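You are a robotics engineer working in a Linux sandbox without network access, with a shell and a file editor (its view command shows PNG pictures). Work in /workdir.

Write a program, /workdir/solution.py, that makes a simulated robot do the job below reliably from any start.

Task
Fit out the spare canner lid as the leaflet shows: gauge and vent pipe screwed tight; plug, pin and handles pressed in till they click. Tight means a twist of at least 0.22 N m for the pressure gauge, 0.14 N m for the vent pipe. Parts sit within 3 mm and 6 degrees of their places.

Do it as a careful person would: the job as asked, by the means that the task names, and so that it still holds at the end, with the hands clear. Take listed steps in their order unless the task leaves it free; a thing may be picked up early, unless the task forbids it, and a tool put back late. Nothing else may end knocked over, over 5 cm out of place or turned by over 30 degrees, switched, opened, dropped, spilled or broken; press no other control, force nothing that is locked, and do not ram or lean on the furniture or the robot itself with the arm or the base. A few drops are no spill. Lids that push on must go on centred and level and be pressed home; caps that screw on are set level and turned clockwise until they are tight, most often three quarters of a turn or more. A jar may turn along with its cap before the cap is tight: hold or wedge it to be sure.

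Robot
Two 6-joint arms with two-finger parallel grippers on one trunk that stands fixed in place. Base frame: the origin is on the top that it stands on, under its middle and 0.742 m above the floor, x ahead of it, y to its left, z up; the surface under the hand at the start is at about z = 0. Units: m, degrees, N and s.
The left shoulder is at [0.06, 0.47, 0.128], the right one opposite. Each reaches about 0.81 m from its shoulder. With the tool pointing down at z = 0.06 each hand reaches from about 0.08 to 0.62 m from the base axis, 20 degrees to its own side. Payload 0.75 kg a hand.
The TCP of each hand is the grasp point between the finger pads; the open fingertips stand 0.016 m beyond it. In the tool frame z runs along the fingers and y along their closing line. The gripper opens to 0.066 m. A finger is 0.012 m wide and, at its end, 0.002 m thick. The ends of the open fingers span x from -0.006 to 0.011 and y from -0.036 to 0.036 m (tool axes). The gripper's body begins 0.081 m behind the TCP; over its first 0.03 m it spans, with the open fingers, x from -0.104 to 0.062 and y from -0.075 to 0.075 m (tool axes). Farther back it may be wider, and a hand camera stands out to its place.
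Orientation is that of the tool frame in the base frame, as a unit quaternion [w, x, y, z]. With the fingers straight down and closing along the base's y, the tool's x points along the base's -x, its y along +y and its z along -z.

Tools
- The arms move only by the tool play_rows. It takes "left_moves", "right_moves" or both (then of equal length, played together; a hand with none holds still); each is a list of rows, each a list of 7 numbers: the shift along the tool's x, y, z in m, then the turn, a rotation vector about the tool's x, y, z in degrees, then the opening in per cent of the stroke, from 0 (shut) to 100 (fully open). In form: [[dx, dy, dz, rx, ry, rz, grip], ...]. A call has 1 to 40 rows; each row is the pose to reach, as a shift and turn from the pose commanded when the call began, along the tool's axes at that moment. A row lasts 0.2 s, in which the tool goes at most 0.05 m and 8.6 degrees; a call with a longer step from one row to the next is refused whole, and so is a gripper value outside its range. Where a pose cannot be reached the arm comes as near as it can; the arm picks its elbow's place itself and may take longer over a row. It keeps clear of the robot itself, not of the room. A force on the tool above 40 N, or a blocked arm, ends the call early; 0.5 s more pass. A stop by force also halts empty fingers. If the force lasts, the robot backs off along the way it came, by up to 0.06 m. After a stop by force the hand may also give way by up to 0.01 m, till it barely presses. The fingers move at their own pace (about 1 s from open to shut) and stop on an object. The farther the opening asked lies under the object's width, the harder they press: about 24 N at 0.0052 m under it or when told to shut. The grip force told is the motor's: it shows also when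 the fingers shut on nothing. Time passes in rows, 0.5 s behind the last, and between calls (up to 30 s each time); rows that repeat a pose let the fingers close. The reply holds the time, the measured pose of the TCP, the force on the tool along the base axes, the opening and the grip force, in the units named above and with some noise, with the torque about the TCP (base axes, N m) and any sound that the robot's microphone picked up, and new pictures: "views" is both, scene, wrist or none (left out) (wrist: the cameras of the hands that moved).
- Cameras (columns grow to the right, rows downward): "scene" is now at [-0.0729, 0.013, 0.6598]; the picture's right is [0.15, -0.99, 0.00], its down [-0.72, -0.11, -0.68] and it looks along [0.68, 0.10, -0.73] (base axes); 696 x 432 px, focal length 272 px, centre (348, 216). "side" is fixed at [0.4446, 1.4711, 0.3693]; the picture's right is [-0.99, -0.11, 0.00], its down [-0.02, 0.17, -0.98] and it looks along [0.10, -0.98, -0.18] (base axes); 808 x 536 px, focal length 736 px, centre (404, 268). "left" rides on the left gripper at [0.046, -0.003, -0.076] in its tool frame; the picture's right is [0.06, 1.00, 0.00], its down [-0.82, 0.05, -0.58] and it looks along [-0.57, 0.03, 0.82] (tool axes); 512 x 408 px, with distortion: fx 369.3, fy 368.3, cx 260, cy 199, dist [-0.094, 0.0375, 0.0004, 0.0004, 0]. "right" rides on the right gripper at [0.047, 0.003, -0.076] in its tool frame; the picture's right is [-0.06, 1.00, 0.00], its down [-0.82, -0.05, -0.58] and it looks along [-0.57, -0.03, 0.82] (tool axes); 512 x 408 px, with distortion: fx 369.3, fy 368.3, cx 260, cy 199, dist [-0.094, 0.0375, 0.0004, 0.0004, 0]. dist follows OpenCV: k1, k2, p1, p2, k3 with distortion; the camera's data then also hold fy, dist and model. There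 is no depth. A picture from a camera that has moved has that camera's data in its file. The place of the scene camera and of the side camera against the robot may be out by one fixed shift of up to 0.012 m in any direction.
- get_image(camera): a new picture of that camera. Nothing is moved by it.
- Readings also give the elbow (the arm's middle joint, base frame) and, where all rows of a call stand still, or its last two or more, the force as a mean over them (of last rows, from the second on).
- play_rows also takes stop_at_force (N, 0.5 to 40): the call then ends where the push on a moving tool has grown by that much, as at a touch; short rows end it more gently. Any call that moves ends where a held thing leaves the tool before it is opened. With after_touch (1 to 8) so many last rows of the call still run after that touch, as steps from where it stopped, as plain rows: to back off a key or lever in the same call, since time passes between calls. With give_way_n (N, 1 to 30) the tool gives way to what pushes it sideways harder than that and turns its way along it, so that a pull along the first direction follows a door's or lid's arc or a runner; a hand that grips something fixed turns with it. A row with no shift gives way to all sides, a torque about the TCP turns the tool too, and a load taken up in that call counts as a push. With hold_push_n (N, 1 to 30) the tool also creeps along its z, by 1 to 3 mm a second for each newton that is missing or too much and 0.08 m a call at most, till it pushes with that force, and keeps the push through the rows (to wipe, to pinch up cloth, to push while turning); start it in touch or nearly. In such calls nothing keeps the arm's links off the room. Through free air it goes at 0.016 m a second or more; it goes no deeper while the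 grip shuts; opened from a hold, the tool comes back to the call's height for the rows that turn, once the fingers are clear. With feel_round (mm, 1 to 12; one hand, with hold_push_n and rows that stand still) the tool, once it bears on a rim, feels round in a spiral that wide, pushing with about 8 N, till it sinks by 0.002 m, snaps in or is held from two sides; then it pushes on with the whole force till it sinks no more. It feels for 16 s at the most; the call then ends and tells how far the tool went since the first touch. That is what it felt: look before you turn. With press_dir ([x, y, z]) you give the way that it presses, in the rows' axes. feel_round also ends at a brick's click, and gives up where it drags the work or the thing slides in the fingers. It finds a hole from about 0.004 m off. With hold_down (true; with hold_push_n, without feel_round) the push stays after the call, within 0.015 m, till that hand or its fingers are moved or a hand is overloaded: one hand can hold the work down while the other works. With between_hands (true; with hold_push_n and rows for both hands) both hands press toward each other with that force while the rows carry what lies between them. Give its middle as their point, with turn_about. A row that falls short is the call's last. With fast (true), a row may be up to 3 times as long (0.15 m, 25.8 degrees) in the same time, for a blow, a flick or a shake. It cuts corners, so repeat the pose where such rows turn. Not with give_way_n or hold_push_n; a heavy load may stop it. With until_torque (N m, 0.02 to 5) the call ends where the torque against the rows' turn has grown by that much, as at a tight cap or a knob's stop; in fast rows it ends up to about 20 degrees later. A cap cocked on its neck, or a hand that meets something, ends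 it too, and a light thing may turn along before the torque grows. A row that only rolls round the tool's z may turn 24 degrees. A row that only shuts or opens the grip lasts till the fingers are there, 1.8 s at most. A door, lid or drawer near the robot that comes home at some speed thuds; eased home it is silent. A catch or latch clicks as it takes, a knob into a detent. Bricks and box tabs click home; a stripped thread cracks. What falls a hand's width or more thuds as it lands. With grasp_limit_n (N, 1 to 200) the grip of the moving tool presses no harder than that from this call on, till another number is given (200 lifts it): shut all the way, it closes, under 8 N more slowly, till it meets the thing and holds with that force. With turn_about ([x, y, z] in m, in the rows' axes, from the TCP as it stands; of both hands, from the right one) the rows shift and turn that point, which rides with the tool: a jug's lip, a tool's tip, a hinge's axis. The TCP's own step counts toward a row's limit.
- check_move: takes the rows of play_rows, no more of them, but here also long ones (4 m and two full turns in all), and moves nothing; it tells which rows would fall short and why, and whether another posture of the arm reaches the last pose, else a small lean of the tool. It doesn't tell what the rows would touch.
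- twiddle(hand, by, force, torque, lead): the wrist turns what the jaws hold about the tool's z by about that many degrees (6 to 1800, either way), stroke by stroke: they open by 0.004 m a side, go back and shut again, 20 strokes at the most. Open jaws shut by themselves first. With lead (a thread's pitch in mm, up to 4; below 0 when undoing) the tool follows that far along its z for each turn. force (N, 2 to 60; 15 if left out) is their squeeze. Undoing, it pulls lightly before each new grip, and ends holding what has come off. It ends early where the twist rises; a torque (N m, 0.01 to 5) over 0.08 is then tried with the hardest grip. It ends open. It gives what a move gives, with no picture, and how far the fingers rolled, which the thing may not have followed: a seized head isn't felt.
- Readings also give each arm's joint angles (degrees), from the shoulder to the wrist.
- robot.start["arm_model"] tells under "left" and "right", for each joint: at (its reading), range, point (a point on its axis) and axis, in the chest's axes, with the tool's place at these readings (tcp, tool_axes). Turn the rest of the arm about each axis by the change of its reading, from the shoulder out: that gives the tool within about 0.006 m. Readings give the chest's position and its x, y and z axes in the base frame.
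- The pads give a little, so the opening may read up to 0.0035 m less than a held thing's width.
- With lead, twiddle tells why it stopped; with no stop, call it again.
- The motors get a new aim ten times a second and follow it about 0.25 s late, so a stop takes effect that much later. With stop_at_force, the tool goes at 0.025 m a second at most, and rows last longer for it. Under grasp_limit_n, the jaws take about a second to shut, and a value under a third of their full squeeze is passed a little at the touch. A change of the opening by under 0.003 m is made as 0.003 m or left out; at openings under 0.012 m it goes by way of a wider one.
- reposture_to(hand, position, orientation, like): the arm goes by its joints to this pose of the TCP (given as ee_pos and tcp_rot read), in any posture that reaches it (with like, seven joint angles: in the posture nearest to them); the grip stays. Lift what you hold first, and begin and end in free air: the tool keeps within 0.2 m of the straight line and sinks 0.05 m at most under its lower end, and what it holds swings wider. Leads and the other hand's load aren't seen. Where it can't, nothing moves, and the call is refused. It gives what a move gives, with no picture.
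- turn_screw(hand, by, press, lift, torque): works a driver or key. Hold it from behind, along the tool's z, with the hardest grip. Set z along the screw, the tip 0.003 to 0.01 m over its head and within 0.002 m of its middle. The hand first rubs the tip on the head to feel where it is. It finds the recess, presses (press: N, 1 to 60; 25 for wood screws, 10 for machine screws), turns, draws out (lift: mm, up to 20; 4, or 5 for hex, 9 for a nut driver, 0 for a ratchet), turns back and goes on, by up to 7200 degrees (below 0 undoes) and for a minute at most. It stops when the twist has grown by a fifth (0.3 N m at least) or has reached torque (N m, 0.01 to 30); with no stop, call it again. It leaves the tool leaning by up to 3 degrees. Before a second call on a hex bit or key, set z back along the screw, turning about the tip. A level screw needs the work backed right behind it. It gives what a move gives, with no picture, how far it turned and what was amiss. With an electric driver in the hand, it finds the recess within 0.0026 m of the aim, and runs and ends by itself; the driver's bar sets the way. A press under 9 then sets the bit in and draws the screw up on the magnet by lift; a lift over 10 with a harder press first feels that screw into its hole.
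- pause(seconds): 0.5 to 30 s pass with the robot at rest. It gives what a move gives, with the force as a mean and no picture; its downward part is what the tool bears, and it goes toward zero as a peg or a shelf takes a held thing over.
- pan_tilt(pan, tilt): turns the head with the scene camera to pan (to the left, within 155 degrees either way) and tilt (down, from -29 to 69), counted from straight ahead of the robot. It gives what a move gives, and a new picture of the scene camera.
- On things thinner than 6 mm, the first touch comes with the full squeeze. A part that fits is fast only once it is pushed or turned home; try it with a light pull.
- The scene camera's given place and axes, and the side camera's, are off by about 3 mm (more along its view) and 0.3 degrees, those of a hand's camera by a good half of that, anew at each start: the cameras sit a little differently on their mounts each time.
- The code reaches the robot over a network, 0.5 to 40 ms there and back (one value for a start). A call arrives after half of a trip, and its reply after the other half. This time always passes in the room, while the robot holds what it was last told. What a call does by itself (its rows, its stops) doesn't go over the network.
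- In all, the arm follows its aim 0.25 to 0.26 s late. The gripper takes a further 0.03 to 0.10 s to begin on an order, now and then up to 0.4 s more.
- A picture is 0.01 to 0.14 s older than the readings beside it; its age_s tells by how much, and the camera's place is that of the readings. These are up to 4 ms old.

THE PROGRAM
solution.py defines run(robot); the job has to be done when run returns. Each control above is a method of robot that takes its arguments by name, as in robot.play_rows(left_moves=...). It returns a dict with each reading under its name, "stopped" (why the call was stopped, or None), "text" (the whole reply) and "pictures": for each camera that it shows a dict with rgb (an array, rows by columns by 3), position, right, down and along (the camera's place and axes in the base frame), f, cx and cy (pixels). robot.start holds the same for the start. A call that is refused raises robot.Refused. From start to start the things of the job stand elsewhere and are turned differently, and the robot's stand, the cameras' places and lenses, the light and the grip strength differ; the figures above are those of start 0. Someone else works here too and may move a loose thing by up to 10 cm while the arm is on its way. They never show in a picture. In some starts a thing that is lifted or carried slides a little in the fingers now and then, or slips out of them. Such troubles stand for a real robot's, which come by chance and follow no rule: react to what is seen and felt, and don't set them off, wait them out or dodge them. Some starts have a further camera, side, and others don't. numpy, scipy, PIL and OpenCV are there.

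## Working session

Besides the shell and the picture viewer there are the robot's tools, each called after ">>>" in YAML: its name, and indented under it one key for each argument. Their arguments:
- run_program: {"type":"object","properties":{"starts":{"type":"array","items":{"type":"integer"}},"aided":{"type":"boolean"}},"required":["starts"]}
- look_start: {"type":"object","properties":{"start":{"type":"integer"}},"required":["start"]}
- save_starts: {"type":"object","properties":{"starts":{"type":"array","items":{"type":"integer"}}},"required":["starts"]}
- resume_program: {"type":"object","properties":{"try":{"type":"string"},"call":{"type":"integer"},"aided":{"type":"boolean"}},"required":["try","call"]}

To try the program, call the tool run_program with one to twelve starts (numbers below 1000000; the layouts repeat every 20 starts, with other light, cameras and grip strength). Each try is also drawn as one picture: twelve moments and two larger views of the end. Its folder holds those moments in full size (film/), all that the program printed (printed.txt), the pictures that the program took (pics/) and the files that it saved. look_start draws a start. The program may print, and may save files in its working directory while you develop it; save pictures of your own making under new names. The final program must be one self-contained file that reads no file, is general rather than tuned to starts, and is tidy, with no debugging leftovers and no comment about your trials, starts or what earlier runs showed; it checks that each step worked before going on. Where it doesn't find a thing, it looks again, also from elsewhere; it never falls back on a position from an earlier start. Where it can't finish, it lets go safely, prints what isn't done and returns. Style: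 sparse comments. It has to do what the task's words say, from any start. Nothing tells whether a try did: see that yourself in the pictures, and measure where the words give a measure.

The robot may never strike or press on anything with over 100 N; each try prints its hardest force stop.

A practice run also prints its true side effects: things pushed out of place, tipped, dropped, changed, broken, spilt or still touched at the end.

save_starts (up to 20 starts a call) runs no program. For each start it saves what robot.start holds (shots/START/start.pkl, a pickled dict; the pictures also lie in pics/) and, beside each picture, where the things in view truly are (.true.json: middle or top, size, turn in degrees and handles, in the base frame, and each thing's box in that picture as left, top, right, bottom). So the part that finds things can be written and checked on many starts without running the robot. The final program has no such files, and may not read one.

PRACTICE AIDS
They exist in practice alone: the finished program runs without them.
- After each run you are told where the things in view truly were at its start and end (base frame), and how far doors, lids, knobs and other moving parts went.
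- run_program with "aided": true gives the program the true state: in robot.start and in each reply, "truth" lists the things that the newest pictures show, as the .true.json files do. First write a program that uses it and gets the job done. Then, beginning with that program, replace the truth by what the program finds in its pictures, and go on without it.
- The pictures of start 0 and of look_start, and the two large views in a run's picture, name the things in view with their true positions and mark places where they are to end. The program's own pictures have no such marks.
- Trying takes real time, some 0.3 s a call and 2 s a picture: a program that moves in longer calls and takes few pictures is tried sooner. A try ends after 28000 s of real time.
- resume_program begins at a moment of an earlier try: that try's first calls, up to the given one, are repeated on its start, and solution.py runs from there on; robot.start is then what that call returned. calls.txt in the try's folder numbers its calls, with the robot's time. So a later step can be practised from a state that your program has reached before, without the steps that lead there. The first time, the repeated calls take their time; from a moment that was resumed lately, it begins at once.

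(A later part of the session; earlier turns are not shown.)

```bash
cd /workdir; cat src/c_vision.py
```

```text
# ---------------------------------------------------------------- pictures

FINGER = np.array([[-22.9, 6.0, -44.4], [-1.1, -0.1, 15.2], [8.9, 0.15, 16.4], [16.9, 21.3, -27.1]]) * MM


class View:
    """One picture of a hand's camera; its pose follows the arm's current calibration."""

    def __init__(self, arm, picture):
        self.arm, self.q, self.gap, self.rgb = arm, arm.q.copy(), arm.gap, picture['rgb']
        self.focal = np.array([picture['f'], picture.get('fy', picture['f'])])
        self.centre = np.array([picture['cx'], picture['cy']])
        self.dist = picture.get('dist', np.zeros(5))
        self.size = np.array(self.rgb.shape[1::-1])
        self.smooth = cv2.GaussianBlur(self.rgb.astype(np.float32), (0, 0), 0.7)
        self.mean = cv2.GaussianBlur(self.smooth, (0, 0), 2.5) + 14
        self.free = self.past_fingers()
        self.maps = {}

    @property
    def T(self):
        return self.arm.camera(self.q)

    def project(self, points):
        k1, k2, p1, p2, _ = self.dist
        n = points[..., :2] / np.maximum(points[..., 2:], MM)
        x, y, r2 = n[..., :1], n[..., 1:], (n * n).sum(-1, keepdims=True)
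        skew = np.concatenate([2 * p1 * x * y + p2 * (r2 + 2 * x * x),
                               2 * p2 * x * y + p1 * (r2 + 2 * y * y)], -1)
        return (n * (1 + k1 * r2 + k2 * r2 * r2) + skew) * self.focal + self.centre

    def pixels(self, points):
        return self.project(apply(inv(self.T), points))

    def lookup(self, table, uv):
        u, v = np.moveaxis(np.clip(np.rint(uv), 0, self.size - 1).astype(int), -1, 0)
        return table[..., v, u]

    def finger(self, sign, mount):
        """Corners of a finger's outline in the camera's frame."""
        return apply(inv(mount), (FINGER + Y * self.gap / 2) * [1, sign, 1])

    def past_fingers(self):
        mask = np.ones(self.rgb.shape[:2], np.uint8)
        for sign in (1, -1):
            corners = self.finger(sign, self.arm.mount)
            edge = np.vstack([np.linspace(a, b, 12) for a, b in zip(corners, corners[1:])])
            edge = self.project(edge[np.abs(edge[:, 0] / edge[:, 2]) < 0.85])
            far = self.centre[0] + sign * 600
            hull = np.vstack([[(far, 900), (edge[0, 0], 900)], edge, [(far, edge[-1, 1] - 25)]])
            cv2.fillPoly(mask, [np.rint(hull).astype(np.int32)], 0)
        mask[0] = mask[-1] = mask[:, 0] = mask[:, -1] = 0
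        return cv2.erode(mask, np.ones((7, 7), np.uint8)) > 0

    def profile(self, image, uv, normals, steps):
        grid = uv[:, None] + normals[:, None] * steps[:, None]
        return cv2.remap(image, grid.astype(np.float32), None, cv2.INTER_LINEAR, borderMode=cv2.BORDER_REPLICATE)

    def mount_from_fingers(self):
        """How the camera sits against the fingers: normal equations for a twist of its mount."""
        def marks(x):
            points, tangents = [], []
            for sign in (1, -1):
                corners = self.finger(sign, twist(x) @ self.arm.nominal_mount)
                for a, b, n in zip(corners, corners[1:], (24, 7, 24)):
                    points.append(np.linspace(a, b, n)[1:-1])
                    tangents.append(np.tile((b - a) * sign, (n - 2, 1)))
            points, tangents = np.vstack(points), np.vstack(tangents)
            uv = self.project(points)
            return uv, unit(self.project(points + tangents * 1e-3) - uv)[:, ::-1] * [1, -1]

        x = np.zeros(6)
        for reach in (30, 20, 10, 5, 3, 3):
            (uv, normals), s = marks(x), np.arange(-reach, reach + 0.1, 0.5)
            rise = np.maximum(np.diff(self.profile(self.smooth.mean(2), uv, normals, s)), 0)
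            s = s[1:] - 0.25
            share = rise ** 2 * (np.abs(s - s[rise.argmax(1), None]) < 1.6)
            offset = (share * s).sum(1) / (share.sum(1) + 1e-9)
            weight = (rise.max(1) > 5) & (uv > 4).all(1) & (uv < self.size - 5).all(1)
            weight = weight / (1 + (offset / (0.3 * reach)) ** 2)
            J = np.array([((marks(x + step)[0] - uv) * normals).sum(1) for step in np.eye(6) * 1e-5]).T / 1e-5
            info = J.T @ (J * weight[:, None])
            pull = J.T @ (weight * offset) + info @ x
            x = np.linalg.solve(info + spread(2, 0.3), pull)
        return info, pull

    def sample(self, shape, T, spacing, others=()):
        """Edge points of a shape at T with their pixels, image normals and silhouette flags."""
        M = inv(self.T) @ T
        eye = inv(M)[:3, 3]
        points, tangents, outer = outline(shape, eye, spacing * norm(eye) / self.focal[0])
        uv = self.project(apply(M, points))
        along = unit(self.project(apply(M, points + tangents * 1e-4)) - uv)
        seen = self.lookup(self.free, uv) & ~covered(others, apply(T, points), self.T[:3, 3])
        return points, uv, along[:, ::-1] * [1, -1], outer, seen

    @staticmethod
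    def contrast(change, mean):
        """Colour change against the local colour; a change of hue counts more than one of shade."""
        size = norm(mean, axis=-1, keepdims=True)
        shade = (change * mean).sum(-1, keepdims=True) / size ** 2 * mean
        return (shade + 2.5 * (change - shade)) / size

    def nearest_edges(self, uv, normals, reach):
        """Offset to the likeliest edge along each normal, and how clear that edge is."""
        s = np.arange(-reach - 1, reach + 1.01, 0.5)
        along = normals[:, ::-1] * [1, -1]
        colours = sum(self.profile(self.smooth, uv + k * along, normals, s) for k in (-1.5, 0, 1.5)) / 3
        change, s = colours[:, 2:] - colours[:, :-2], s[1:-1]
        size = norm(change, axis=2)
        e = norm(self.contrast(change, self.profile(self.mean, uv, normals, s)), axis=2)
        peak = (size[:, 1:-1] >= size[:, :-2]) & (size[:, 1:-1] > size[:, 2:])
        liking = peak * (e / (e + 0.06) * np.exp(-(s / reach) ** 2))[:, 1:-1]
        i, k = np.arange(len(uv)), liking.argmax(1) + 1
        a, b, c = size[i, k - 1], size[i, k], size[i, k + 1]
        offset = s[k] + 0.5 * np.clip(0.5 * (a - c) / np.minimum(a - 2 * b + c, -1e-9), -0.5, 0.5)
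        return offset, peak[i, k - 1] * e[i, k] ** 2 / (e[i, k] ** 2 + 0.04 ** 2)

    def responses(self, slack, faint=0.025):
        """For eight directions: how much of an edge facing that way lies within slack pixels."""
        if slack not in self.maps:
            image = cv2.GaussianBlur(self.smooth, (0, 0), 0.7)
            gx, gy = (self.contrast(cv2.Sobel(image, -1, *d) / 8, self.mean) for d in ((1, 0), (0, 1)))
            xx, yy, xy = (gx * gx).sum(2), (gy * gy).sum(2), (gx * gy).sum(2)
            kernel = cv2.getStructuringElement(cv2.MORPH_ELLIPSE, (2 * slack + 1,) * 2)
            maps = []
            for a in np.arange(8) * np.pi / 8:
                e = (np.cos(a) ** 2 * xx + np.sin(2 * a) * xy + np.sin(a) ** 2 * yy).astype(np.float32)
                e = self.free * e / (e + 6 * (xx + yy - e) + faint ** 2)
                maps.append(cv2.GaussianBlur(cv2.dilate(e, kernel), (0, 0), 0.3 + 0.6 * slack))
            self.maps[slack] = np.where(self.free, maps, 0.25).astype(np.float32)
        return self.maps[slack]

    def shows(self, points):
        local = apply(inv(self.T), points)
        return self.lookup(self.free, self.project(local)) & (norm(local[..., :2], axis=-1) < local[..., 2])

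    def silhouette(self, solids):
        mask = np.zeros(self.free.shape, np.uint8)
        for solid in solids:
            local = apply(inv(self.T), hull([solid], 0.02))
            local = local[norm(local[:, :2], axis=1) < 1.3 * local[:, 2]]
            if len(local) > 2:
                cv2.fillConvexPoly(mask, cv2.convexHull(np.rint(self.project(local)).astype(np.int32)), 1)
        return cv2.dilate(mask, np.ones((7, 7), np.uint8)) > 0

    def painted(self, kind):
        """Where the picture has the colour of this kind of part."""
        r, g, b = self.smooth.transpose(2, 0, 1)
        total = r + g + b + 30
        return self.free & kind.paint((r - g) / total, (g - b) / total, total / np.median(total[self.free]))

    def score(self, uv, normals, slack):
        bins = np.rint(np.arctan2(normals[:, 1], normals[:, 0]) * 8 / np.pi).astype(int) % 8
        u, v = np.moveaxis(np.clip(np.rint(uv), 0, self.size - 1).astype(int), -1, 0)
        return self.responses(slack)[bins, v, u]


class Fit:
    """The pose of a shape that best matches the edges in some views, starting from a guess."""

    def __init__(self, shape, T, views, prior, reaches=(6, 4, 3, 2, 2), others=(), slop=0.0, spacing=3):
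        guess, drift = T, np.zeros((len(views), 2))
        for reach in reaches:
            self.info, pull, found = np.zeros((6, 6)), np.zeros(6), []
            marks = []
            for view, d in zip(views, drift):
                points, uv, normals, outer, seen = view.sample(shape, T, spacing, others)
                if seen.sum() < 8:
                    found.append(None)
                    continue
                points, uv, normals, outer = points[seen], uv[seen], normals[seen], outer[seen]
                offset, clear = view.nearest_edges(uv + d, normals, reach)
                weight = np.where(outer, 1, 0.6)
                marks.append((weight * clear * np.exp(-(offset / 1.2) ** 2), weight))
                weight = weight * clear / (1 + (offset / (0.35 * reach)) ** 2)
                M = inv(view.T) @ T
                J = np.array([((view.project(apply(M @ twist(step), points)) - uv) * normals).sum(1)
                              for step in np.eye(6) * 1e-5]).T / 1e-5
                J = np.c_[J, normals]
                H, g = J.T @ (J * weight[:, None]), J.T @ (weight * (offset + normals @ d))
                K = np.linalg.inv(H[6:, 6:] + np.eye(2) / (slop + 1e-3) ** 2)
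                self.info += H[:6, :6] - H[:6, 6:] @ K @ H[6:, :6]
                pull += g[:6] - H[:6, 6:] @ K @ g[6:]
                found.append((K, H[6:, :6], g[6:]))
            x = np.linalg.solve(self.info + prior, pull + prior @ untwist(inv(T) @ guess))
            T = T @ twist(x)
            for k, terms in enumerate(found):
                if terms:
                    drift[k] = terms[0] @ (terms[2] - terms[1] @ x)
        self.T = T
        self.count = sum(len(w) for _, w in marks)
        self.quality = sum(m.sum() for m, _ in marks) / (sum(w.sum() for _, w in marks) + 5)


def peaks(scores, places, apart, count):
    """Indices of the best scores whose places lie apart from each other."""
    scores, best = scores.astype(float), []
    while len(best) < count and np.isfinite(scores.max()):
        best.append(scores.argmax())
        scores[(np.abs(places - places[best[-1]]) < apart).all(1)] = -np.inf
    return best


def locate(shape, view, reach, turn, others=()):
    """Fit a shape that stands within reach (m) and turn (degrees) of where the view expects it."""
    points, _, normals, _, seen = view.sample(shape, np.eye(4), 8, others)
    if reach < 0.05:
        points, normals = points[seen], normals[seen]
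    step = 4.5 * norm(view.T[:3, 3]) / view.focal[0]
    across = np.arange(-(reach // step), reach // step + 1) * step
    offsets = np.array(list(itertools.product(across, across, [0])))
    back = inv(view.T)
    guesses, scores = [], []
    for yaw, rise in itertools.product(np.arange(-turn, turn + 0.1, 3), (-0.01, 0, 0.01)):
        T = shift(Z * rise) @ spin(Z, yaw)
        uv = view.project(apply(back, apply(T, points) + offsets[:, None]))
        scores.append(view.score(uv, normals, 3).mean(1))
        guesses.append(np.c_[offsets + Z * rise, np.zeros((len(offsets), 2)), np.full(len(offsets), rad(yaw))])
    scores, guesses = np.concatenate(scores), np.vstack(guesses)
    fits = [Fit(shape, twist(guesses[k]), [view], spread(10, 4), (10, 8, 6, 4, 3, 2, 2), others, spacing=4)
            for k in peaks(scores, guesses, [1.5 * step, 1.5 * step, 1, 1, 1, 0.07], 4)]
    return max(fits, key=lambda fit: fit.quality)


def search(kind, views, centre, known, keep=6):
    """Likely poses of a part that rests on the table or the known solids, its middle near a point."""
    reach = [0.012 + 0.4 * kind.radius] * 2 + [0.018]
    pixel = min(norm(view.T[:3, 3] - centre) / view.focal[0] for view in views)
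    slack = int(np.clip(0.06 * kind.radius / pixel, 2, 6))
    across = [np.arange(-(r // step), r // step + 1) * step for r, step in zip(reach, [1.5 * slack * pixel] * 3)]
    places = centre + np.stack(np.meshgrid(*across, indexing='ij'), -1).reshape(-1, 3)
    poses = np.array([pose(R, centre - R @ kind.middle) for R in kind.turns])
    low = np.array([(kind.hull @ T[2, :3]).min() + T[2, 3] - centre[2] for T in poses])
    afloat = np.min([places[:, 2]] + [solid.distance(places) for solid in known], 0) + low[:, None]
    scores = -1.0 * (places[:, 2] + low[:, None] < -5 * MM) - 30 * np.maximum(afloat - 4 * MM, 0)
    for view in views:
        cells, index = np.unique(np.rint((view.pixels(places) - view.pixels(centre)) / slack), axis=0,
                                 return_inverse=True)
        for T, score in zip(poses, scores):
            _, uv, normals, outer, _ = view.sample(kind.shape, T, 2.5 * slack)
            weight = np.where(outer, 1, 0.6)
            score += (view.score(uv + slack * cells[:, None], normals, slack) @ weight / (weight.sum() + 5))[index.ravel()]
        best = np.argsort(-scores.max(1))[:max(40, len(poses) // 2)]
        poses, scores = poses[best], scores[best]
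    return [shift(places[score.argmax()] - centre) @ T for T, score in zip(poses[:keep], scores)]




def blobs(kind, views, known, spots, count):
    """The spots where something of this size and colour shows that the known solids don't explain."""
    total, weight = np.zeros((2, len(spots)))
    for view in views:
        def blurred(image):
            small = cv2.resize(image.astype(np.float32), None, fx=0.25, fy=0.25, interpolation=cv2.INTER_AREA)
            return cv2.resize(cv2.GaussianBlur(small, (0, 0), 190 * kind.radius), tuple(view.size))

        unknown, uv = ~view.silhouette(known), view.pixels(spots)
        edges = np.array([blurred(e ** 2 * unknown * view.free) for e in view.responses(0, 0.06)])
        corners = np.sqrt(edges[:4] * edges[4:]).mean(0) * blurred(view.painted(kind) & unknown)
        trust = view.shows(spots) * view.lookup(blurred(view.free), uv) ** 2
        total += trust * view.lookup(corners, uv)
        weight += trust
    return [spots[k] for k in peaks(total / (weight + 0.3), spots, max(0.025, kind.radius), count) if total[k] > 0]


def merit(kind, fit, views, known):
    """How well a fitted part agrees with the edges and colours, and with what it has to rest on."""
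    inside = apply(fit.T, kind.middle + 0.8 * (kind.hull - kind.middle))
    share = np.concatenate([view.lookup(view.painted(kind), view.pixels(inside))[view.shows(inside)] for view in views])
    colour = min(1, 0.4 + 2 * share.sum() / (len(share) + 1))
    support = 1 / (1 + (clearance(apply(fit.T, kind.hull), 0, known) / 0.012) ** 4)
    return fit.quality * colour * support * (0.85 if kind is HANDLE and fit.T[2, 2] < -0.5 else 1)




def dial_side(T, views):
    """Positive if the gauge's printed dial lies on the side of its own y, negative if on the other."""
    u, v = np.mgrid[-24:25, -24:25] * MM
    evidence = 0
    for view, side in itertools.product(views, (1, -1)):
        face = apply(T, np.stack([u, np.full(u.shape, side * 11.2 * MM), v + 50 * MM], -1))
        square_on = side * T[:3, 1] @ unit(view.T[:3, 3] - face[24, 24])
        inside = (np.hypot(u, v) < 21 * MM) & view.shows(face)
        if 0.3 < square_on < 0.9 and inside.sum() > 400:
            grey = view.lookup(view.smooth.mean(2), view.pixels(face))
            ink = (cv2.morphologyEx(grey, cv2.MORPH_CLOSE, np.ones((5, 5))) - grey > 0.17 * grey + 12)[inside].mean()
            say('dial', side, square_on, ink, np.median(grey[inside]))  #D
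            evidence += side * square_on * np.clip(ink / 0.05 - 1, -1, 1)
    return evidence
```

```bash
cd /workdir; cat src/d_arm.py
```

```text
# ---------------------------------------------------------------- arms

LINKS = np.array([[0, 0, 0], [0, 0, 0], [0.0595, 0, 0.3], [0, 0, 0.2], [0, 0, 0.1], [0, 0, 0.1997]])
AXES = np.array([Z, Y, Y, Z, Y, Z])
LOW, HIGH = rad([-175, -104, 2, -175, -105, -175]), rad([175, 70, 178, 175, 126, 175])
MASSES = [(1, (0.02, 0, 0.2), 0.8), (2, (0, 0, 0.1), 0.35), (3, (0, 0, 0.05), 0.4),
          (4, (0, 0, 0.05), 0.12), (5, (-0.005, 0, -0.115), 0.6)]
SAG = rad([0, 0.155, 0.11, 0.6, 0.5, 0])
DEAD_BAND = rad([0.22, 0.57, 0.42, 0.17, 0.12, 0.33])
STIFFNESS = np.array([43, 265, 227, 10.4, 37, 10.4])
STROKE, ROLL = 0.066, np.eye(6)[5]


def frames(q):
    """The frame after each joint, from the shoulder; the last one is the tool's."""
    links = (pose(rot(axis * value), link) for link, axis, value in zip(LINKS, AXES, q))
    return list(itertools.accumulate(links, np.matmul))


def jacobian(q, point=(0, 0, 0)):
    chain = frames(q)
    tip = apply(chain[-1], point)
    axes = np.array([T[:3, :3] @ axis for T, axis in zip(chain, AXES)])
    return np.c_[np.cross(axes, tip - np.array(chain)[:, :3, 3]), axes].T


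def sag(q):
    chain = frames(q)
    torque = [sum(np.cross(apply(chain[i], at) - chain[j][:3, 3], -9.8 * kg * Z)
                  for i, at, kg in MASSES if i >= j) @ chain[j][:3, :3] @ AXES[j] for j in range(6)]
    return SAG * torque


def joints_for(T, flipped=False):
    wrist = T[:3, 3] - LINKS[5, 2] * T[:3, 2]
    upper, fore, far = norm(LINKS[2]), LINKS[3, 2] + LINKS[4, 2], norm(wrist)
    if not 0.1 < far < upper + fore:
        return None
    bend = np.arctan2(LINKS[2, 0], LINKS[2, 2])
    waist = np.arctan2(wrist[1], wrist[0])
    shoulder = (np.arctan2(np.hypot(*wrist[:2]), wrist[2]) - bend
                - np.arccos((upper ** 2 + far ** 2 - fore ** 2) / (2 * upper * far)))
    elbow = np.arccos((far ** 2 - upper ** 2 - fore ** 2) / (2 * upper * fore)) + bend
    M, s = (rot(Z * waist) @ rot(Y * (shoulder + elbow))).T @ T[:3, :3], -1 if flipped else 1
    return np.array([waist, shoulder, elbow, np.arctan2(s * M[1, 2], s * M[0, 2]),
                     s * np.arccos(np.clip(M[2, 2], -1, 1)), np.arctan2(s * M[2, 1], -s * M[2, 0])])


def facing(yaw=0.0, pitch=0.0):
    """Fingers down and the camera looking toward yaw; pitch swings the fingers that way."""
    return spin(Z, yaw) @ spin(Y, 180 - pitch)


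class Arm:
    """One arm: its readings, its calibration against the lid, and moves that allow for friction."""

    def __init__(self, robot, side):
        self.robot, self.side, self.sign = robot, side, 1 if side == 'left' else -1
        start = robot.start
        self.shoulder = shift(np.add(start['chest position'], start['arm_model'][side]['point'][1]))
        self.clicks, self.surveys, self.sight = 0, 0, None
        self.parking = rad([-10 * self.sign, -25, 95, 0, 105, 0])
        self.read(start)
        picture = start['pictures'][side]
        self.nominal_mount = pose(inv(frames(self.q)[-1])[:3, :3] @ self.camera_axes(picture),
                                  (0.0464, -0.0028 * self.sign, -0.0761))
        self.home = shift((-0.3, 0, 0)) @ self.shoulder
        self.sightings, self.finger_info, self.finger_pull = [], np.zeros((6, 6)), np.zeros(6)
        self.adopt(np.zeros(18))
        self.opening, self.trim = STROKE, np.zeros(6)
        self.lose_aim()

    @staticmethod
    def camera_axes(picture):
        axes = np.array([picture['right'], picture['down'], picture['along']]).T
        return Rotation.from_matrix(axes).as_matrix()

    def read(self, reply):
        self.reply, side = reply, self.side
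        R = Rotation.from_quat(np.roll(reply[side + '_tcp_rot'], -1)).as_matrix()
        if side in reply.get('pictures', {}) and hasattr(self, 'nominal_mount'):
            R = self.camera_axes(reply['pictures'][side]) @ self.nominal_mount[:3, :3].T
        told = rad(np.delete(reply[side + '_joint angles'], 2)) * np.where(AXES[:, 2], -self.sign, 1)
        q = joints_for(inv(self.shoulder) @ pose(R, reply[side + '_ee_pos']), told[4] < 0)
        self.q = told if q is None or np.abs(q - told).max() > rad(3) else q
        self.gap = reply[side + '_finger_gap']
        self.force = np.array(reply[side + '_contact_force'])  #D
        self.clicks += any(word in str(reply.get('heard')) for word in ('snap', 'click'))
        self.torque = -R[:, 2] @ reply[side + '_wrist_torque']

    def adopt(self, errors):
        self.errors = errors
        self.base, self.offset = self.home @ twist(errors[:6]), errors[6:12]
        self.mount = twist(errors[12:]) @ self.nominal_mount

    def tool(self, q=None):
        return self.base @ frames((self.q if q is None else q) + self.offset)[-1]

    def camera(self, q):
        return self.tool(q) @ self.mount

    def joints(self, T, margin=4):
        q = joints_for(inv(self.base) @ T)
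        if q is None:
            return None
        q = q - self.offset
        inside = (q > LOW + rad(margin)).all() and (q < HIGH - rad(margin)).all()
        return q if inside and q[2] > rad(24 + margin) and q[4] > rad(8 + margin) else None

    def calibrate(self, view, fit):
        """Add a sighting of the lid; refit stand, joint offsets and camera mount to all of them."""
        seen = inv(view.T) @ fit.T
        doubt = 4 * np.linalg.inv(fit.info + spread(30, 10)) + np.linalg.inv(spread(0.4, 0.15))
        self.sightings.append((view.q, seen, np.linalg.cholesky(np.linalg.inv(doubt)).T))
        prior = np.r_[np.diag(spread((100, 100, 2.5), (0.2, 0.2, 10))), rad([0.5, 1, 1, 2.5, 2.5, 2.5]) ** -2,
                      np.diag(spread(2, 0.2))]
        prior = np.diag(prior)
        prior[12:, 12:] += self.finger_info
        centre = np.linalg.solve(prior, np.r_[np.zeros(12), self.finger_pull])

        def misfit(errors):
            self.adopt(errors)
            return np.concatenate([W @ untwist(inv(self.camera(q) @ M)) for q, M, W in self.sightings])

        x = self.errors
        for _ in range(4):
            r = misfit(x)
            J = np.array([misfit(x + step) - r for step in np.eye(18) * 1e-6]).T / 1e-6
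            weight = np.repeat(1 / (1 + (r.reshape(-1, 6) ** 2).sum(1) / 30), 6) if _ > 1 else np.ones(len(r))
            x = x - np.linalg.solve(J.T @ (J * weight[:, None]) + prior, J.T @ (weight * r) + prior @ (x - centre))
        self.adopt(x)

    def rows(self, aims):
        back = inv(frames(self.aim)[-1])
        steps = np.array([untwist(back @ frames(aim)[-1]) for aim in aims])
        rows = np.c_[steps[:, :3], deg(steps[:, 3:]), np.full(len(steps), 100 * self.opening / STROKE)]
        return {self.side + '_moves': rows.tolist()}

    def may_go(self, q):
        """Asks the robot whether it would let the arm go there, with a little to spare."""
        aims = [*np.linspace(self.aim, q - sag(q), 8)[1:], q - sag(q) + rad([0, 0, 0.8, 0, 0, 0])]
        return str(len(aims)) not in self.robot.check_move(**self.rows(aims))['text'].split('(')[0]

    def play(self, aims, may_stop=False, **options):
        """Send joint aims as rows; tells whether the call stopped early."""
        steps, aim = [], self.aim
        for goal in aims:
            step = untwist(inv(frames(aim)[-1]) @ frames(goal)[-1])
            n = 1 + int(max(norm(step[:3]) / 0.035, norm(step[3:]) / rad(7.5), np.abs(goal - aim).max() / rad(9)))
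            steps += list(np.linspace(aim, goal, 1 + (n if (goal - aim)[:5].any() else 1))[1:])
            aim = goal
        for k in range(0, len(steps), 40):
            self.read(self.robot.play_rows(**self.rows(steps[k:k + 40]), **options))
            self.aim = steps[k:k + 40][-1]
            if 'out of reach' in self.reply['text'] and np.abs(self.q - self.aim).max() > rad(5):
                self.lose_aim()
                raise Trouble('the arm fell short')
            if self.reply['stopped']:
                self.lose_aim()
                if may_stop:
                    return True
                raise Trouble(self.reply['stopped'])
        return False

    def lose_aim(self):
        self.wind, self.goal = np.zeros(6), self.q
        self.aim = self.q - sag(self.q) + self.trim

    def anchor(self):
        """In free air: take up where the joints have come to rest against their aim."""
        ideal = self.q - sag(self.q) + self.wind
        self.goal, self.trim = self.q, np.clip(self.aim - ideal, -rad(0.6), rad(0.6))
        self.aim = ideal + self.trim

    def follow(self, path, touching=False):
        """Move through joint positions, leading each joint by its sag and its friction."""
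        if not touching:
            self.anchor()
        fading, aims = 0.5 ** (min(1, np.abs(path[-1] - self.goal).max()) / len(path)), []
        for q in path:
            self.wind = np.clip(self.wind + 4 * (q - self.goal), -DEAD_BAND, DEAD_BAND)
            self.goal, self.trim = q, self.trim * fading
            aims.append(q - sag(q) + self.wind + self.trim)
        self.play(aims + aims[-1:])

    def relax(self):
        """Stop pressing on whatever the hand touches."""
        self.wind, self.goal = np.zeros(6), self.q
        self.play(np.linspace(self.aim, self.q - sag(self.q) + self.trim, 4)[1:], may_stop=True)

    def swing(self, *stops):
        """Move by the joints through some positions, easing in and out."""
        stops = np.array([self.q, *stops])
        way = np.r_[0, np.cumsum(np.abs(np.diff(stops, axis=0) * [1, 1, 1, 0.7, 0.7, 0.5]).max(1) + 1e-9)]
        n = int(way[-1] / rad(3)) + 2
        ease = way[-1] * (1 - np.cos(np.pi * np.arange(1, n + 1) / n)) / 2
        self.follow(np.array([np.interp(ease, way, joint) for joint in stops.T]).T)

    def slide(self, T, step=0.012, touching=False):
        """Move the tool along a straight line."""
        start = self.tool(self.goal if touching else self.q)
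        change = untwist(inv(start) @ T)
        n = int(max(norm(change[:3]) / step, norm(change[3:]) / rad(4))) + 1
        path = [self.joints(between(start, T, k / n), margin=0) for k in range(1, n + 1)]
        if any(q is None for q in path) or np.abs(np.diff([self.q] + path, axis=0)).max() > 1:
            raise Trouble('out of reach')
        self.follow(path, touching)

    def settle(self, T, point=(0, 0, 0), within=(0.4, 0.4, 1.0), tilt=1.0, tries=14):
        """Nudge the joints until the tool's point is within so many mm of where T has it."""
        tolerance = np.r_[np.multiply(within, MM), rad([tilt] * 3)]
        for _ in range(tries):
            now = self.tool()
            error = np.r_[apply(T, point) - apply(now, point), rotvec(T[:3, :3] @ now[:3, :3].T)] / tolerance
            self.anchor()
            if norm(error[:2]) < 1 and np.abs(error[2:]).max() < 1:
                return True
            J = np.kron(np.eye(2), self.base[:3, :3]) @ jacobian(self.q + self.offset, point) / tolerance[:, None]
            grain = rad([0.08, 0.2, 0.15, 0.3, 0.25, 0.5])
            options = []
            for used in map(np.array, itertools.product((False, True), repeat=6)):
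                dq = np.zeros(6)
                A = J[:, used]
                dq[used] = np.linalg.solve(A.T @ A + np.diag(0.02 / grain[used] ** 2), A.T @ error)
                noise = 0.2 * (np.array([0.1, 0.15, 0.15, 0.1, 0.1, 0.1]) * rad(1) * norm(J, axis=0))[used] ** 2
                options.append((norm(J @ dq - error) ** 2 + noise.sum() + 9 * (not used.any()), dq))
            dq = np.clip(min(options, key=lambda option: option[0])[1], -0.03, 0.03)
            wind = np.where(dq == 0, 0.7 * self.wind, np.clip(self.wind + 12 * dq, -0.8 * DEAD_BAND, 0.8 * DEAD_BAND))
            wind = np.where(dq * self.wind > 0, np.sign(dq) * np.maximum(np.abs(wind), np.abs(self.wind)), wind)
            change, self.wind = 0.8 * dq + wind - self.wind, wind
            self.play([self.aim + change * t for t in (0.6, 1)])
        return False

    def roll(self, to, pace, **options):
        """Turn the last joint alone, to so many degrees."""
        way = rad(to) - self.aim[5]
        n = int(abs(way) / rad(pace)) + 1
        self.wind[5] = np.sign(way) * DEAD_BAND[5]
        return self.play([self.aim + ROLL * way * min(k / n, 1) for k in range(1, n + 2)], **options)

    def push(self, force, **options):
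        """Creep straight down until the tool bears with this force."""
        down = -frames(self.aim)[-1][2, :3]
        self.play([self.aim] * 3, may_stop=True, hold_push_n=force, press_dir=down.tolist(), **options)
        self.lose_aim()

    def look(self):
        self.play([self.aim], views='wrist')
        return View(self, self.reply['pictures'][self.side])

    def fingers(self, opening):
        if opening != self.opening:
            self.opening = opening
            self.play([self.aim] * 2, may_stop=True, grasp_limit_n=200)

    def holds(self):
        return self.opening == 0 and self.gap > 3 * MM

    def aimed_at(self, point, yaw, pitch, distance):
        """The tool pose from which the camera has a point in the clear part of its picture."""
        T = facing(yaw, pitch)
        camera = T @ self.mount
        return shift(point - unit(camera[:3, 2] - 0.12 * camera[:3, 1]) * distance - camera[:3, 3]) @ T
```

```bash
cd /workdir; cat src/e_plan.py
```

```text
# ---------------------------------------------------------------- planning

FINGERTIP = np.array([4, 0, 16]) * MM


def hand_points(gap):
    """Points on the gripper in its tool frame, and the room that each should keep."""
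    points = []
    for back in (0, 3, 6, 10, 15, 21, 28, 36, 45, 53, 61, 70):
        low, high = np.interp(back, (0, 68), (-1.1, -26)), np.interp(back, (0, 44, 61), (8.9, 17, 26))
        for x in np.linspace(low, high, 3 + back // 20):
            for y in (0.1 * max(back - 16, 0), 2 + 0.45 * min(back, 55)):
                points += [(x, sign * (y + gap / 2 / MM), 16 - back) for sign in (1, -1)]
    points += itertools.product((-20, 0, 20), np.linspace(-75, 75, 11), (-62,))
    points += itertools.product((-22, 22), np.linspace(-75, 75, 7), (-85, -111))
    points += itertools.product(np.linspace(-105, -40, 4), (-25, 0, 25), (-85, -135))
    points += itertools.product((32, 47, 62), (-22, 0, 22), (-72, -111))
    points = np.array(points) * MM
    return points, np.interp(points[:, 2], (-0.07, 0.016), (4 * MM, 0))


def limb_points(arm, q):
    chain = [arm.base @ T for T in frames(q + arm.offset)]
    return np.vstack([np.linspace(chain[2][:3, 3], chain[4][:3, 3], 7), apply(chain[5], [(0, 0, -0.15)])])


def stand_solids(arm):
    stand = placed([disc(112, -128, -114), disc(72, -114, -55), disc(58, -55, 10)], arm.base)
    mast = [disc(55, 0, 75), disc(35, 0, 600).moved(shift((0.005, 0, 0.02)) @ spin(Y, -20))]
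    return stand + placed(mast, arm.base @ inv(arm.shoulder))


def arm_solids(arm):
    chain = [arm.base @ T for T in frames(arm.q + arm.offset)]
    return [disc(60, 0, 310, x=15).moved(chain[1]), disc(50, -30, 340).moved(chain[2]),
            block(83, 75, -200, -65, x=-21).moved(chain[5]), block(25, 60, -65, 16).moved(chain[5])]


class Grasp:
    """A way to hold a part: the tool's pose in the part's frame, and what that costs."""

    def __init__(self, kind, index, azimuth, slant, depth):
        frame, self.width = kind.grips[index]
        self.key = index, slant, depth, 0 if kind.round else azimuth
        self.upright = slant == 0 and frame[2, 2] > 0.9 and frame[0, 3] == 0
        self.pad = np.array([0 if self.upright and kind.finish == 'screw' else 3, 0, 16 - depth]) * MM
        self.frame = frame @ spin(Z, azimuth)
        self.T = self.frame @ spin(Y, 180 - slant) @ shift(-self.pad)
        self.squared = np.array([kind is not GAUGE or self.width < 0.05, False, True])
        self.opening = min(self.width + 14 * MM, STROKE)
        self.cost = 2.5 / depth + 20 * abs(frame[0, 3]) + abs(frame[2, 1]) * (kind is GAUGE) - 0.5 * self.upright

    def fits(self, gap):
        return -4.5 * MM < gap - self.width < 1.5 * MM


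class Planner:
    """Chooses grasps, viewpoints and routes that the arm reaches and that touch nothing."""

    def __init__(self, job, arm, part=None):
        self.arm, self.part, self.scene = arm, part, job.scene(arm, part)
        self.kind, self.hands, self.grasps = part and part.kind, {}, []

    def hand(self, gap):
        if gap not in self.hands:
            self.hands[gap] = hand_points(gap)
        return self.hands[gap]

    def room(self, tools, gap, extra=()):
        points, margins = self.hand(gap)
        return clearance(np.array([apply(T, points) for T in tools]), margins, self.scene + list(extra))

    def allowed(self, *tools):
        """Close to its own body the robot refuses some poses."""
        points, stand = self.hand(STROKE)[0], stand_solids(self.arm)
        return all(min(solid.distance(apply(T, points)).min() for solid in stand) > 0.055
                   or self.arm.may_go(self.arm.joints(T, margin=-9)) for T in tools)

    def strain(self, tools):
        """How awkward these tool poses are for the arm; None if it cannot take them one after another."""
        qs = [self.arm.joints(T) for T in tools]
        if any(q is None for q in qs) or np.abs(np.diff(qs, axis=0)).max(initial=0) > 0.8:
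            return None
        q = deg(qs[0])
        return ((angle(tools[0][:3, 2], -Z) / 50) ** 2 + (q[5] / 300) ** 2 + (q[3] / 150) ** 2
                + max(0, 55 - q[2]) ** 2 / 600 + max(0, 35 - q[4]) ** 2 / 400)

    def pick_poses(self, T, grasp):
        at = T @ grasp.T
        return [at, shift(Z * 0.035) @ at, at @ shift(-Z * 0.02), at @ shift(-Z * 0.045)]

    def pick_cost(self, T, grasp):
        at, above, *back = self.pick_poses(T, grasp)
        own = placed(self.kind.shape, T)
        room = min(self.room([at], grasp.width + 2 * MM), self.room([at], grasp.opening))
        if (room < 0.8 * MM or self.room([at, *back], grasp.opening, own) < 0.8 * MM
                or self.room([at], grasp.width + 2 * MM, own) < -1.2 * MM
                or clearance(limb_points(self.arm, self.arm.joints(at)), 0.05, self.scene) < 0
                or not self.allowed(at, above, back[-1])):
            return np.inf
        return 0.8 * np.exp(-room / (2.5 * MM))

    def place_poses(self, T, grasp):
        at = T @ grasp.T
        return [at, shift(Z * (self.kind.entry + 0.02)) @ at, at @ shift(-Z * 0.04)]

    def best_place(self, places, grasp, needed=0.5 * MM):
        """The cheapest of these places for the part in this grasp, as (cost, place)."""
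        options = [(self.strain(self.place_poses(T, grasp)), k) for k, T in enumerate(places)]
        best = np.inf, None
        for strain, k in sorted(option for option in options if option[0] is not None):
            if strain >= best[0]:
                break
            at, above, back = self.place_poses(places[k], grasp)
            room = min(self.room([at, between(at, above, 0.5), above], grasp.width),
                       self.room([at, back], grasp.opening))
            if room > needed and self.allowed(at, above, back):
                best = min(best, (strain + 0.8 * np.exp(-room / (2.5 * MM)), places[k]), key=by_cost)
        return best

    def picks(self, T):
        """Reachable grasps of the part where it lies at T, the easiest first."""
        if not self.grasps:
            slants = [0, 180] + [s * a for s in (1, -1) for a in (12, 25, 33, 40, 47, 54, 62, 75, 90, 105, 120, 130, 140, 150, 165)]
            self.grasps = [Grasp(self.kind, *choice) for choice in itertools.product(
                range(len(self.kind.grips)), range(0, 360, 15 if self.kind.round else 180), slants, (2.5, 4, 6, 9, 13))]
        tools = T @ np.array([grasp.T for grasp in self.grasps])
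        tips = apply_all(tools, np.array([[-1, 0, 16], [9, 0, 16], [-104, 0, -81], [68, 0, -66]]) * MM)
        fair = (tools[:, 2, 2] < -0.4) & (np.abs(tools[:, 2, 1]) < 0.68) & (tips[..., 2].min(1) > 0)
        found = []
        for grasp, tool in itertools.compress(zip(self.grasps, tools), fair):
            strain = None if self.arm.joints(tool) is None else self.strain(self.pick_poses(T, grasp))
            if strain is not None:
                found.append((strain + grasp.cost + 2 * tool[2, 1] ** 2 + 0.3 * self.part.tried.count(grasp.key), grasp))
        return sorted(found, key=by_cost)

    def transfer(self, T, places, costs):
        """The best (cost, grasp) that takes the part from T to one of the places in one go."""
        best = np.inf, None
        for cost, grasp in self.picks(T):
            if cost >= best[0]:
                break
            if grasp.key not in costs:
                costs[grasp.key] = self.best_place(places, grasp)[0]
            if cost + costs[grasp.key] < best[0]:
                best = min(best, (cost + costs[grasp.key] + self.pick_cost(T, grasp), grasp), key=by_cost)
        return best

    def free_spots(self):
        """Roomy places on the board or on the table beside it."""
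        spots = np.array([(x, y * self.arm.sign, 0) for x in np.arange(-0.22, 0.145, 0.01) for y in np.arange(0.15, 0.455, 0.01)])
        off_board = BOARD[0].distance(spots + Z * 0.006)
        spots[off_board < 0, 2] = 0.012
        to_rim = np.where(off_board < 0, (BOARD[0].half - np.abs(apply(BOARD[0].back, spots)))[:, :2].min(1) + 0.01, off_board)
        room = np.min([to_rim] + [solid.distance(spots + Z * 0.008) for solid in self.scene if solid not in BOARD], 0)
        ease = np.minimum(room, self.kind.radius + 0.025) - 0.1 * np.abs(norm(spots - self.arm.base[:3, 3], axis=1) - 0.36)
        return [spots[k] for k in peaks(ease, spots, 0.08, 3) if room[k] > self.kind.radius + 4 * MM]

    def plan(self, seats):
        """A grasp and where to take the part: to its seats, or to be set down and grasped anew."""
        costs = {}
        best = *self.transfer(self.part.T, seats, costs), seats
        movable = any(self.pick_cost(self.part.T, grasp) < 1 for _, grasp in self.picks(self.part.T))
        for rest in self.kind.rests if best[0] > 3.5 and movable else ():
            yaws = [0] if self.kind.round and rest[2, 2] > 0.9 else range(0, 360, 30)
            stops = [shift(spot) @ spin(Z, yaw) @ rest for spot in self.free_spots() for yaw in yaws]
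            onward = [min(self.transfer(T, seats, costs)[0], 20 + 5 * (abs(rest[2, 2] - self.part.T[2, 2]) < 0.3)) for T in stops]
            for allowed in (0.5, 1.5, 3):
                places = [T @ alike for T, cost in zip(stops, onward) if cost < min(onward) + allowed for alike in self.kind.alike]
                cost, grasp = self.transfer(self.part.T, places, {})
                best = min(best, (cost + min(onward, default=0) + allowed + 1, grasp, places), key=by_cost)
                if grasp:
                    break
        say('plan', self.kind.name, best[0], best[1] and best[1].key, 'direct' if best[2] is seats else 'set down')  #D
        if best[1] is None:
            raise Trouble('no way to grasp it')
        return best[1:]

    def route(self, goal, load=np.zeros((0, 3))):
        """Joint positions that lead to the goal through free air."""
        arm = self.arm
        points, margins = self.hand(round(arm.gap, 3))
        points, margins = np.vstack([points[::2], load]), np.r_[margins[::2], np.zeros(len(load))]

        def room(qs, wanted):
            wanted = np.reshape(wanted, (-1, 1))
            return min(clearance(np.array([apply(arm.tool(q), points) for q in qs]), margins + wanted, self.scene),
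                       clearance(np.array([limb_points(arm, q) for q in qs]), 0.045 + wanted, self.scene))

        ends = [room([q], 0) - 2 * MM for q in (arm.q, goal)]

        def free(a, b):
            qs = np.linspace(a, b, 2 + int(np.abs(b - a).max() / rad(5)))
            tips = np.array([arm.tool(q)[:3, 3] for q in qs])
            wanted = [least + ample * norm(tips - arm.tool(q)[:3, 3], axis=1) / 0.07 for least, q in zip(ends, (arm.q, goal))]
            return room(qs, np.minimum(np.minimum(*wanted), ample)) > 0

        def ways_out(q):
            T = arm.tool(q)
            ways = [arm.joints(shift(Z * up) @ T @ shift(-Z * back), margin=1)
                    for up, back in ((0.03, 0), (0.07, 0), (0.12, 0), (0, 0.04), (0.04, 0.05), (0.1, 0.05))]
            ways += [q + rad([0, -lift, 0.35 * lift, 0, 0, 0]) for lift in (8, 16, 26, 38)]
            return [q] + [way for way in ways if way is not None and way[1] > rad(-45)
                          and np.abs(way - q).max() < 1.2 and free(q, way)]

        for ample in (0.018, 0.008) if self.allowed(arm.tool(goal)) else ():
            if free(arm.q, goal):
                return [goal]
            ways = [[arm.q, a, b, goal] for a, b in itertools.product(ways_out(arm.q), ways_out(goal))]
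            for stops in sorted(ways, key=lambda stops: np.abs(np.diff(stops, axis=0)[:, :5]).max(1).sum()):
                if free(*stops[1:3]):
                    return stops[1:]
        return None

    def viewpoints(self, point, radius):
        """Routes, each from where the arm then is, to see a point from well separated directions."""
        options, rays = [], []
        for yaw, pitch, far in itertools.product(range(0, 360, 20), (-25, -5, 15), (1, 1.25, 1.6)):
            T = self.arm.aimed_at(point, yaw, pitch, (0.15 + radius) * far)
            q, eye = self.arm.joints(T), (T @ self.arm.mount)[:3, 3]
            if q is not None and not covered(self.scene, [point + (radius + 0.01) * unit(eye - point)], eye)[0]:
                options.append((q, T, unit(eye - point), far))
        while options:
            worth = [min([60] + [angle(ray, other) for other in rays]) - 40 * far
                     - 5 * np.abs(q - self.arm.q).max() + 10 * ray[2] for q, _, ray, far in options]
            q, T, ray, _ = options.pop(int(np.argmax(worth)))
            stops = T[2, 3] > point[2] + 0.045 and self.room([T], STROKE) > 0.02 and self.route(q)
            if stops:
                rays.append(ray)
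                yield stops

    def overviews(self, spots, turn):
        """Joint positions from which, between them, the camera sees these spots from above."""
        arm, sight, options = self.arm, self.arm.sight, []
        inner = cv2.erode(sight.free.astype(np.uint8), np.ones((37, 37), np.uint8)) > 0
        for spot, yaw, pitch in itertools.product(spots[::len(spots) // 30 + 1], range(turn, 360, 60), (-22, 5)):
            T = arm.aimed_at(spot, yaw, pitch, 0.29)
            q, camera = arm.joints(T), T @ arm.mount
            if q is not None and abs(q[5]) < rad(125):
                local, rays = apply(inv(camera), spots), camera[:3, 3] - spots
                shown = sight.lookup(inner, sight.project(local)) & (local[:, 2] > 0.1) & (norm(rays, axis=1) < 0.38)
                options.append((q, T, shown & (unit(rays)[:, 2] > 0.6) & ~covered(self.scene, spots, camera[:3, 3])))
        chosen, unseen = [], np.ones(len(spots), bool)
        while options:
            q, T, shown = options.pop(int(np.argmax([(option[2] & unseen).sum() for option in options])))
            if (shown & unseen).sum() < 3:
                break
            if self.room([T], STROKE) > 0.025 and clearance(limb_points(arm, q), 0.07, self.scene) > 0:
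                chosen.append(q)
                unseen &= ~shown
        return sorted(chosen, key=lambda q: -arm.sign * q[0])
```

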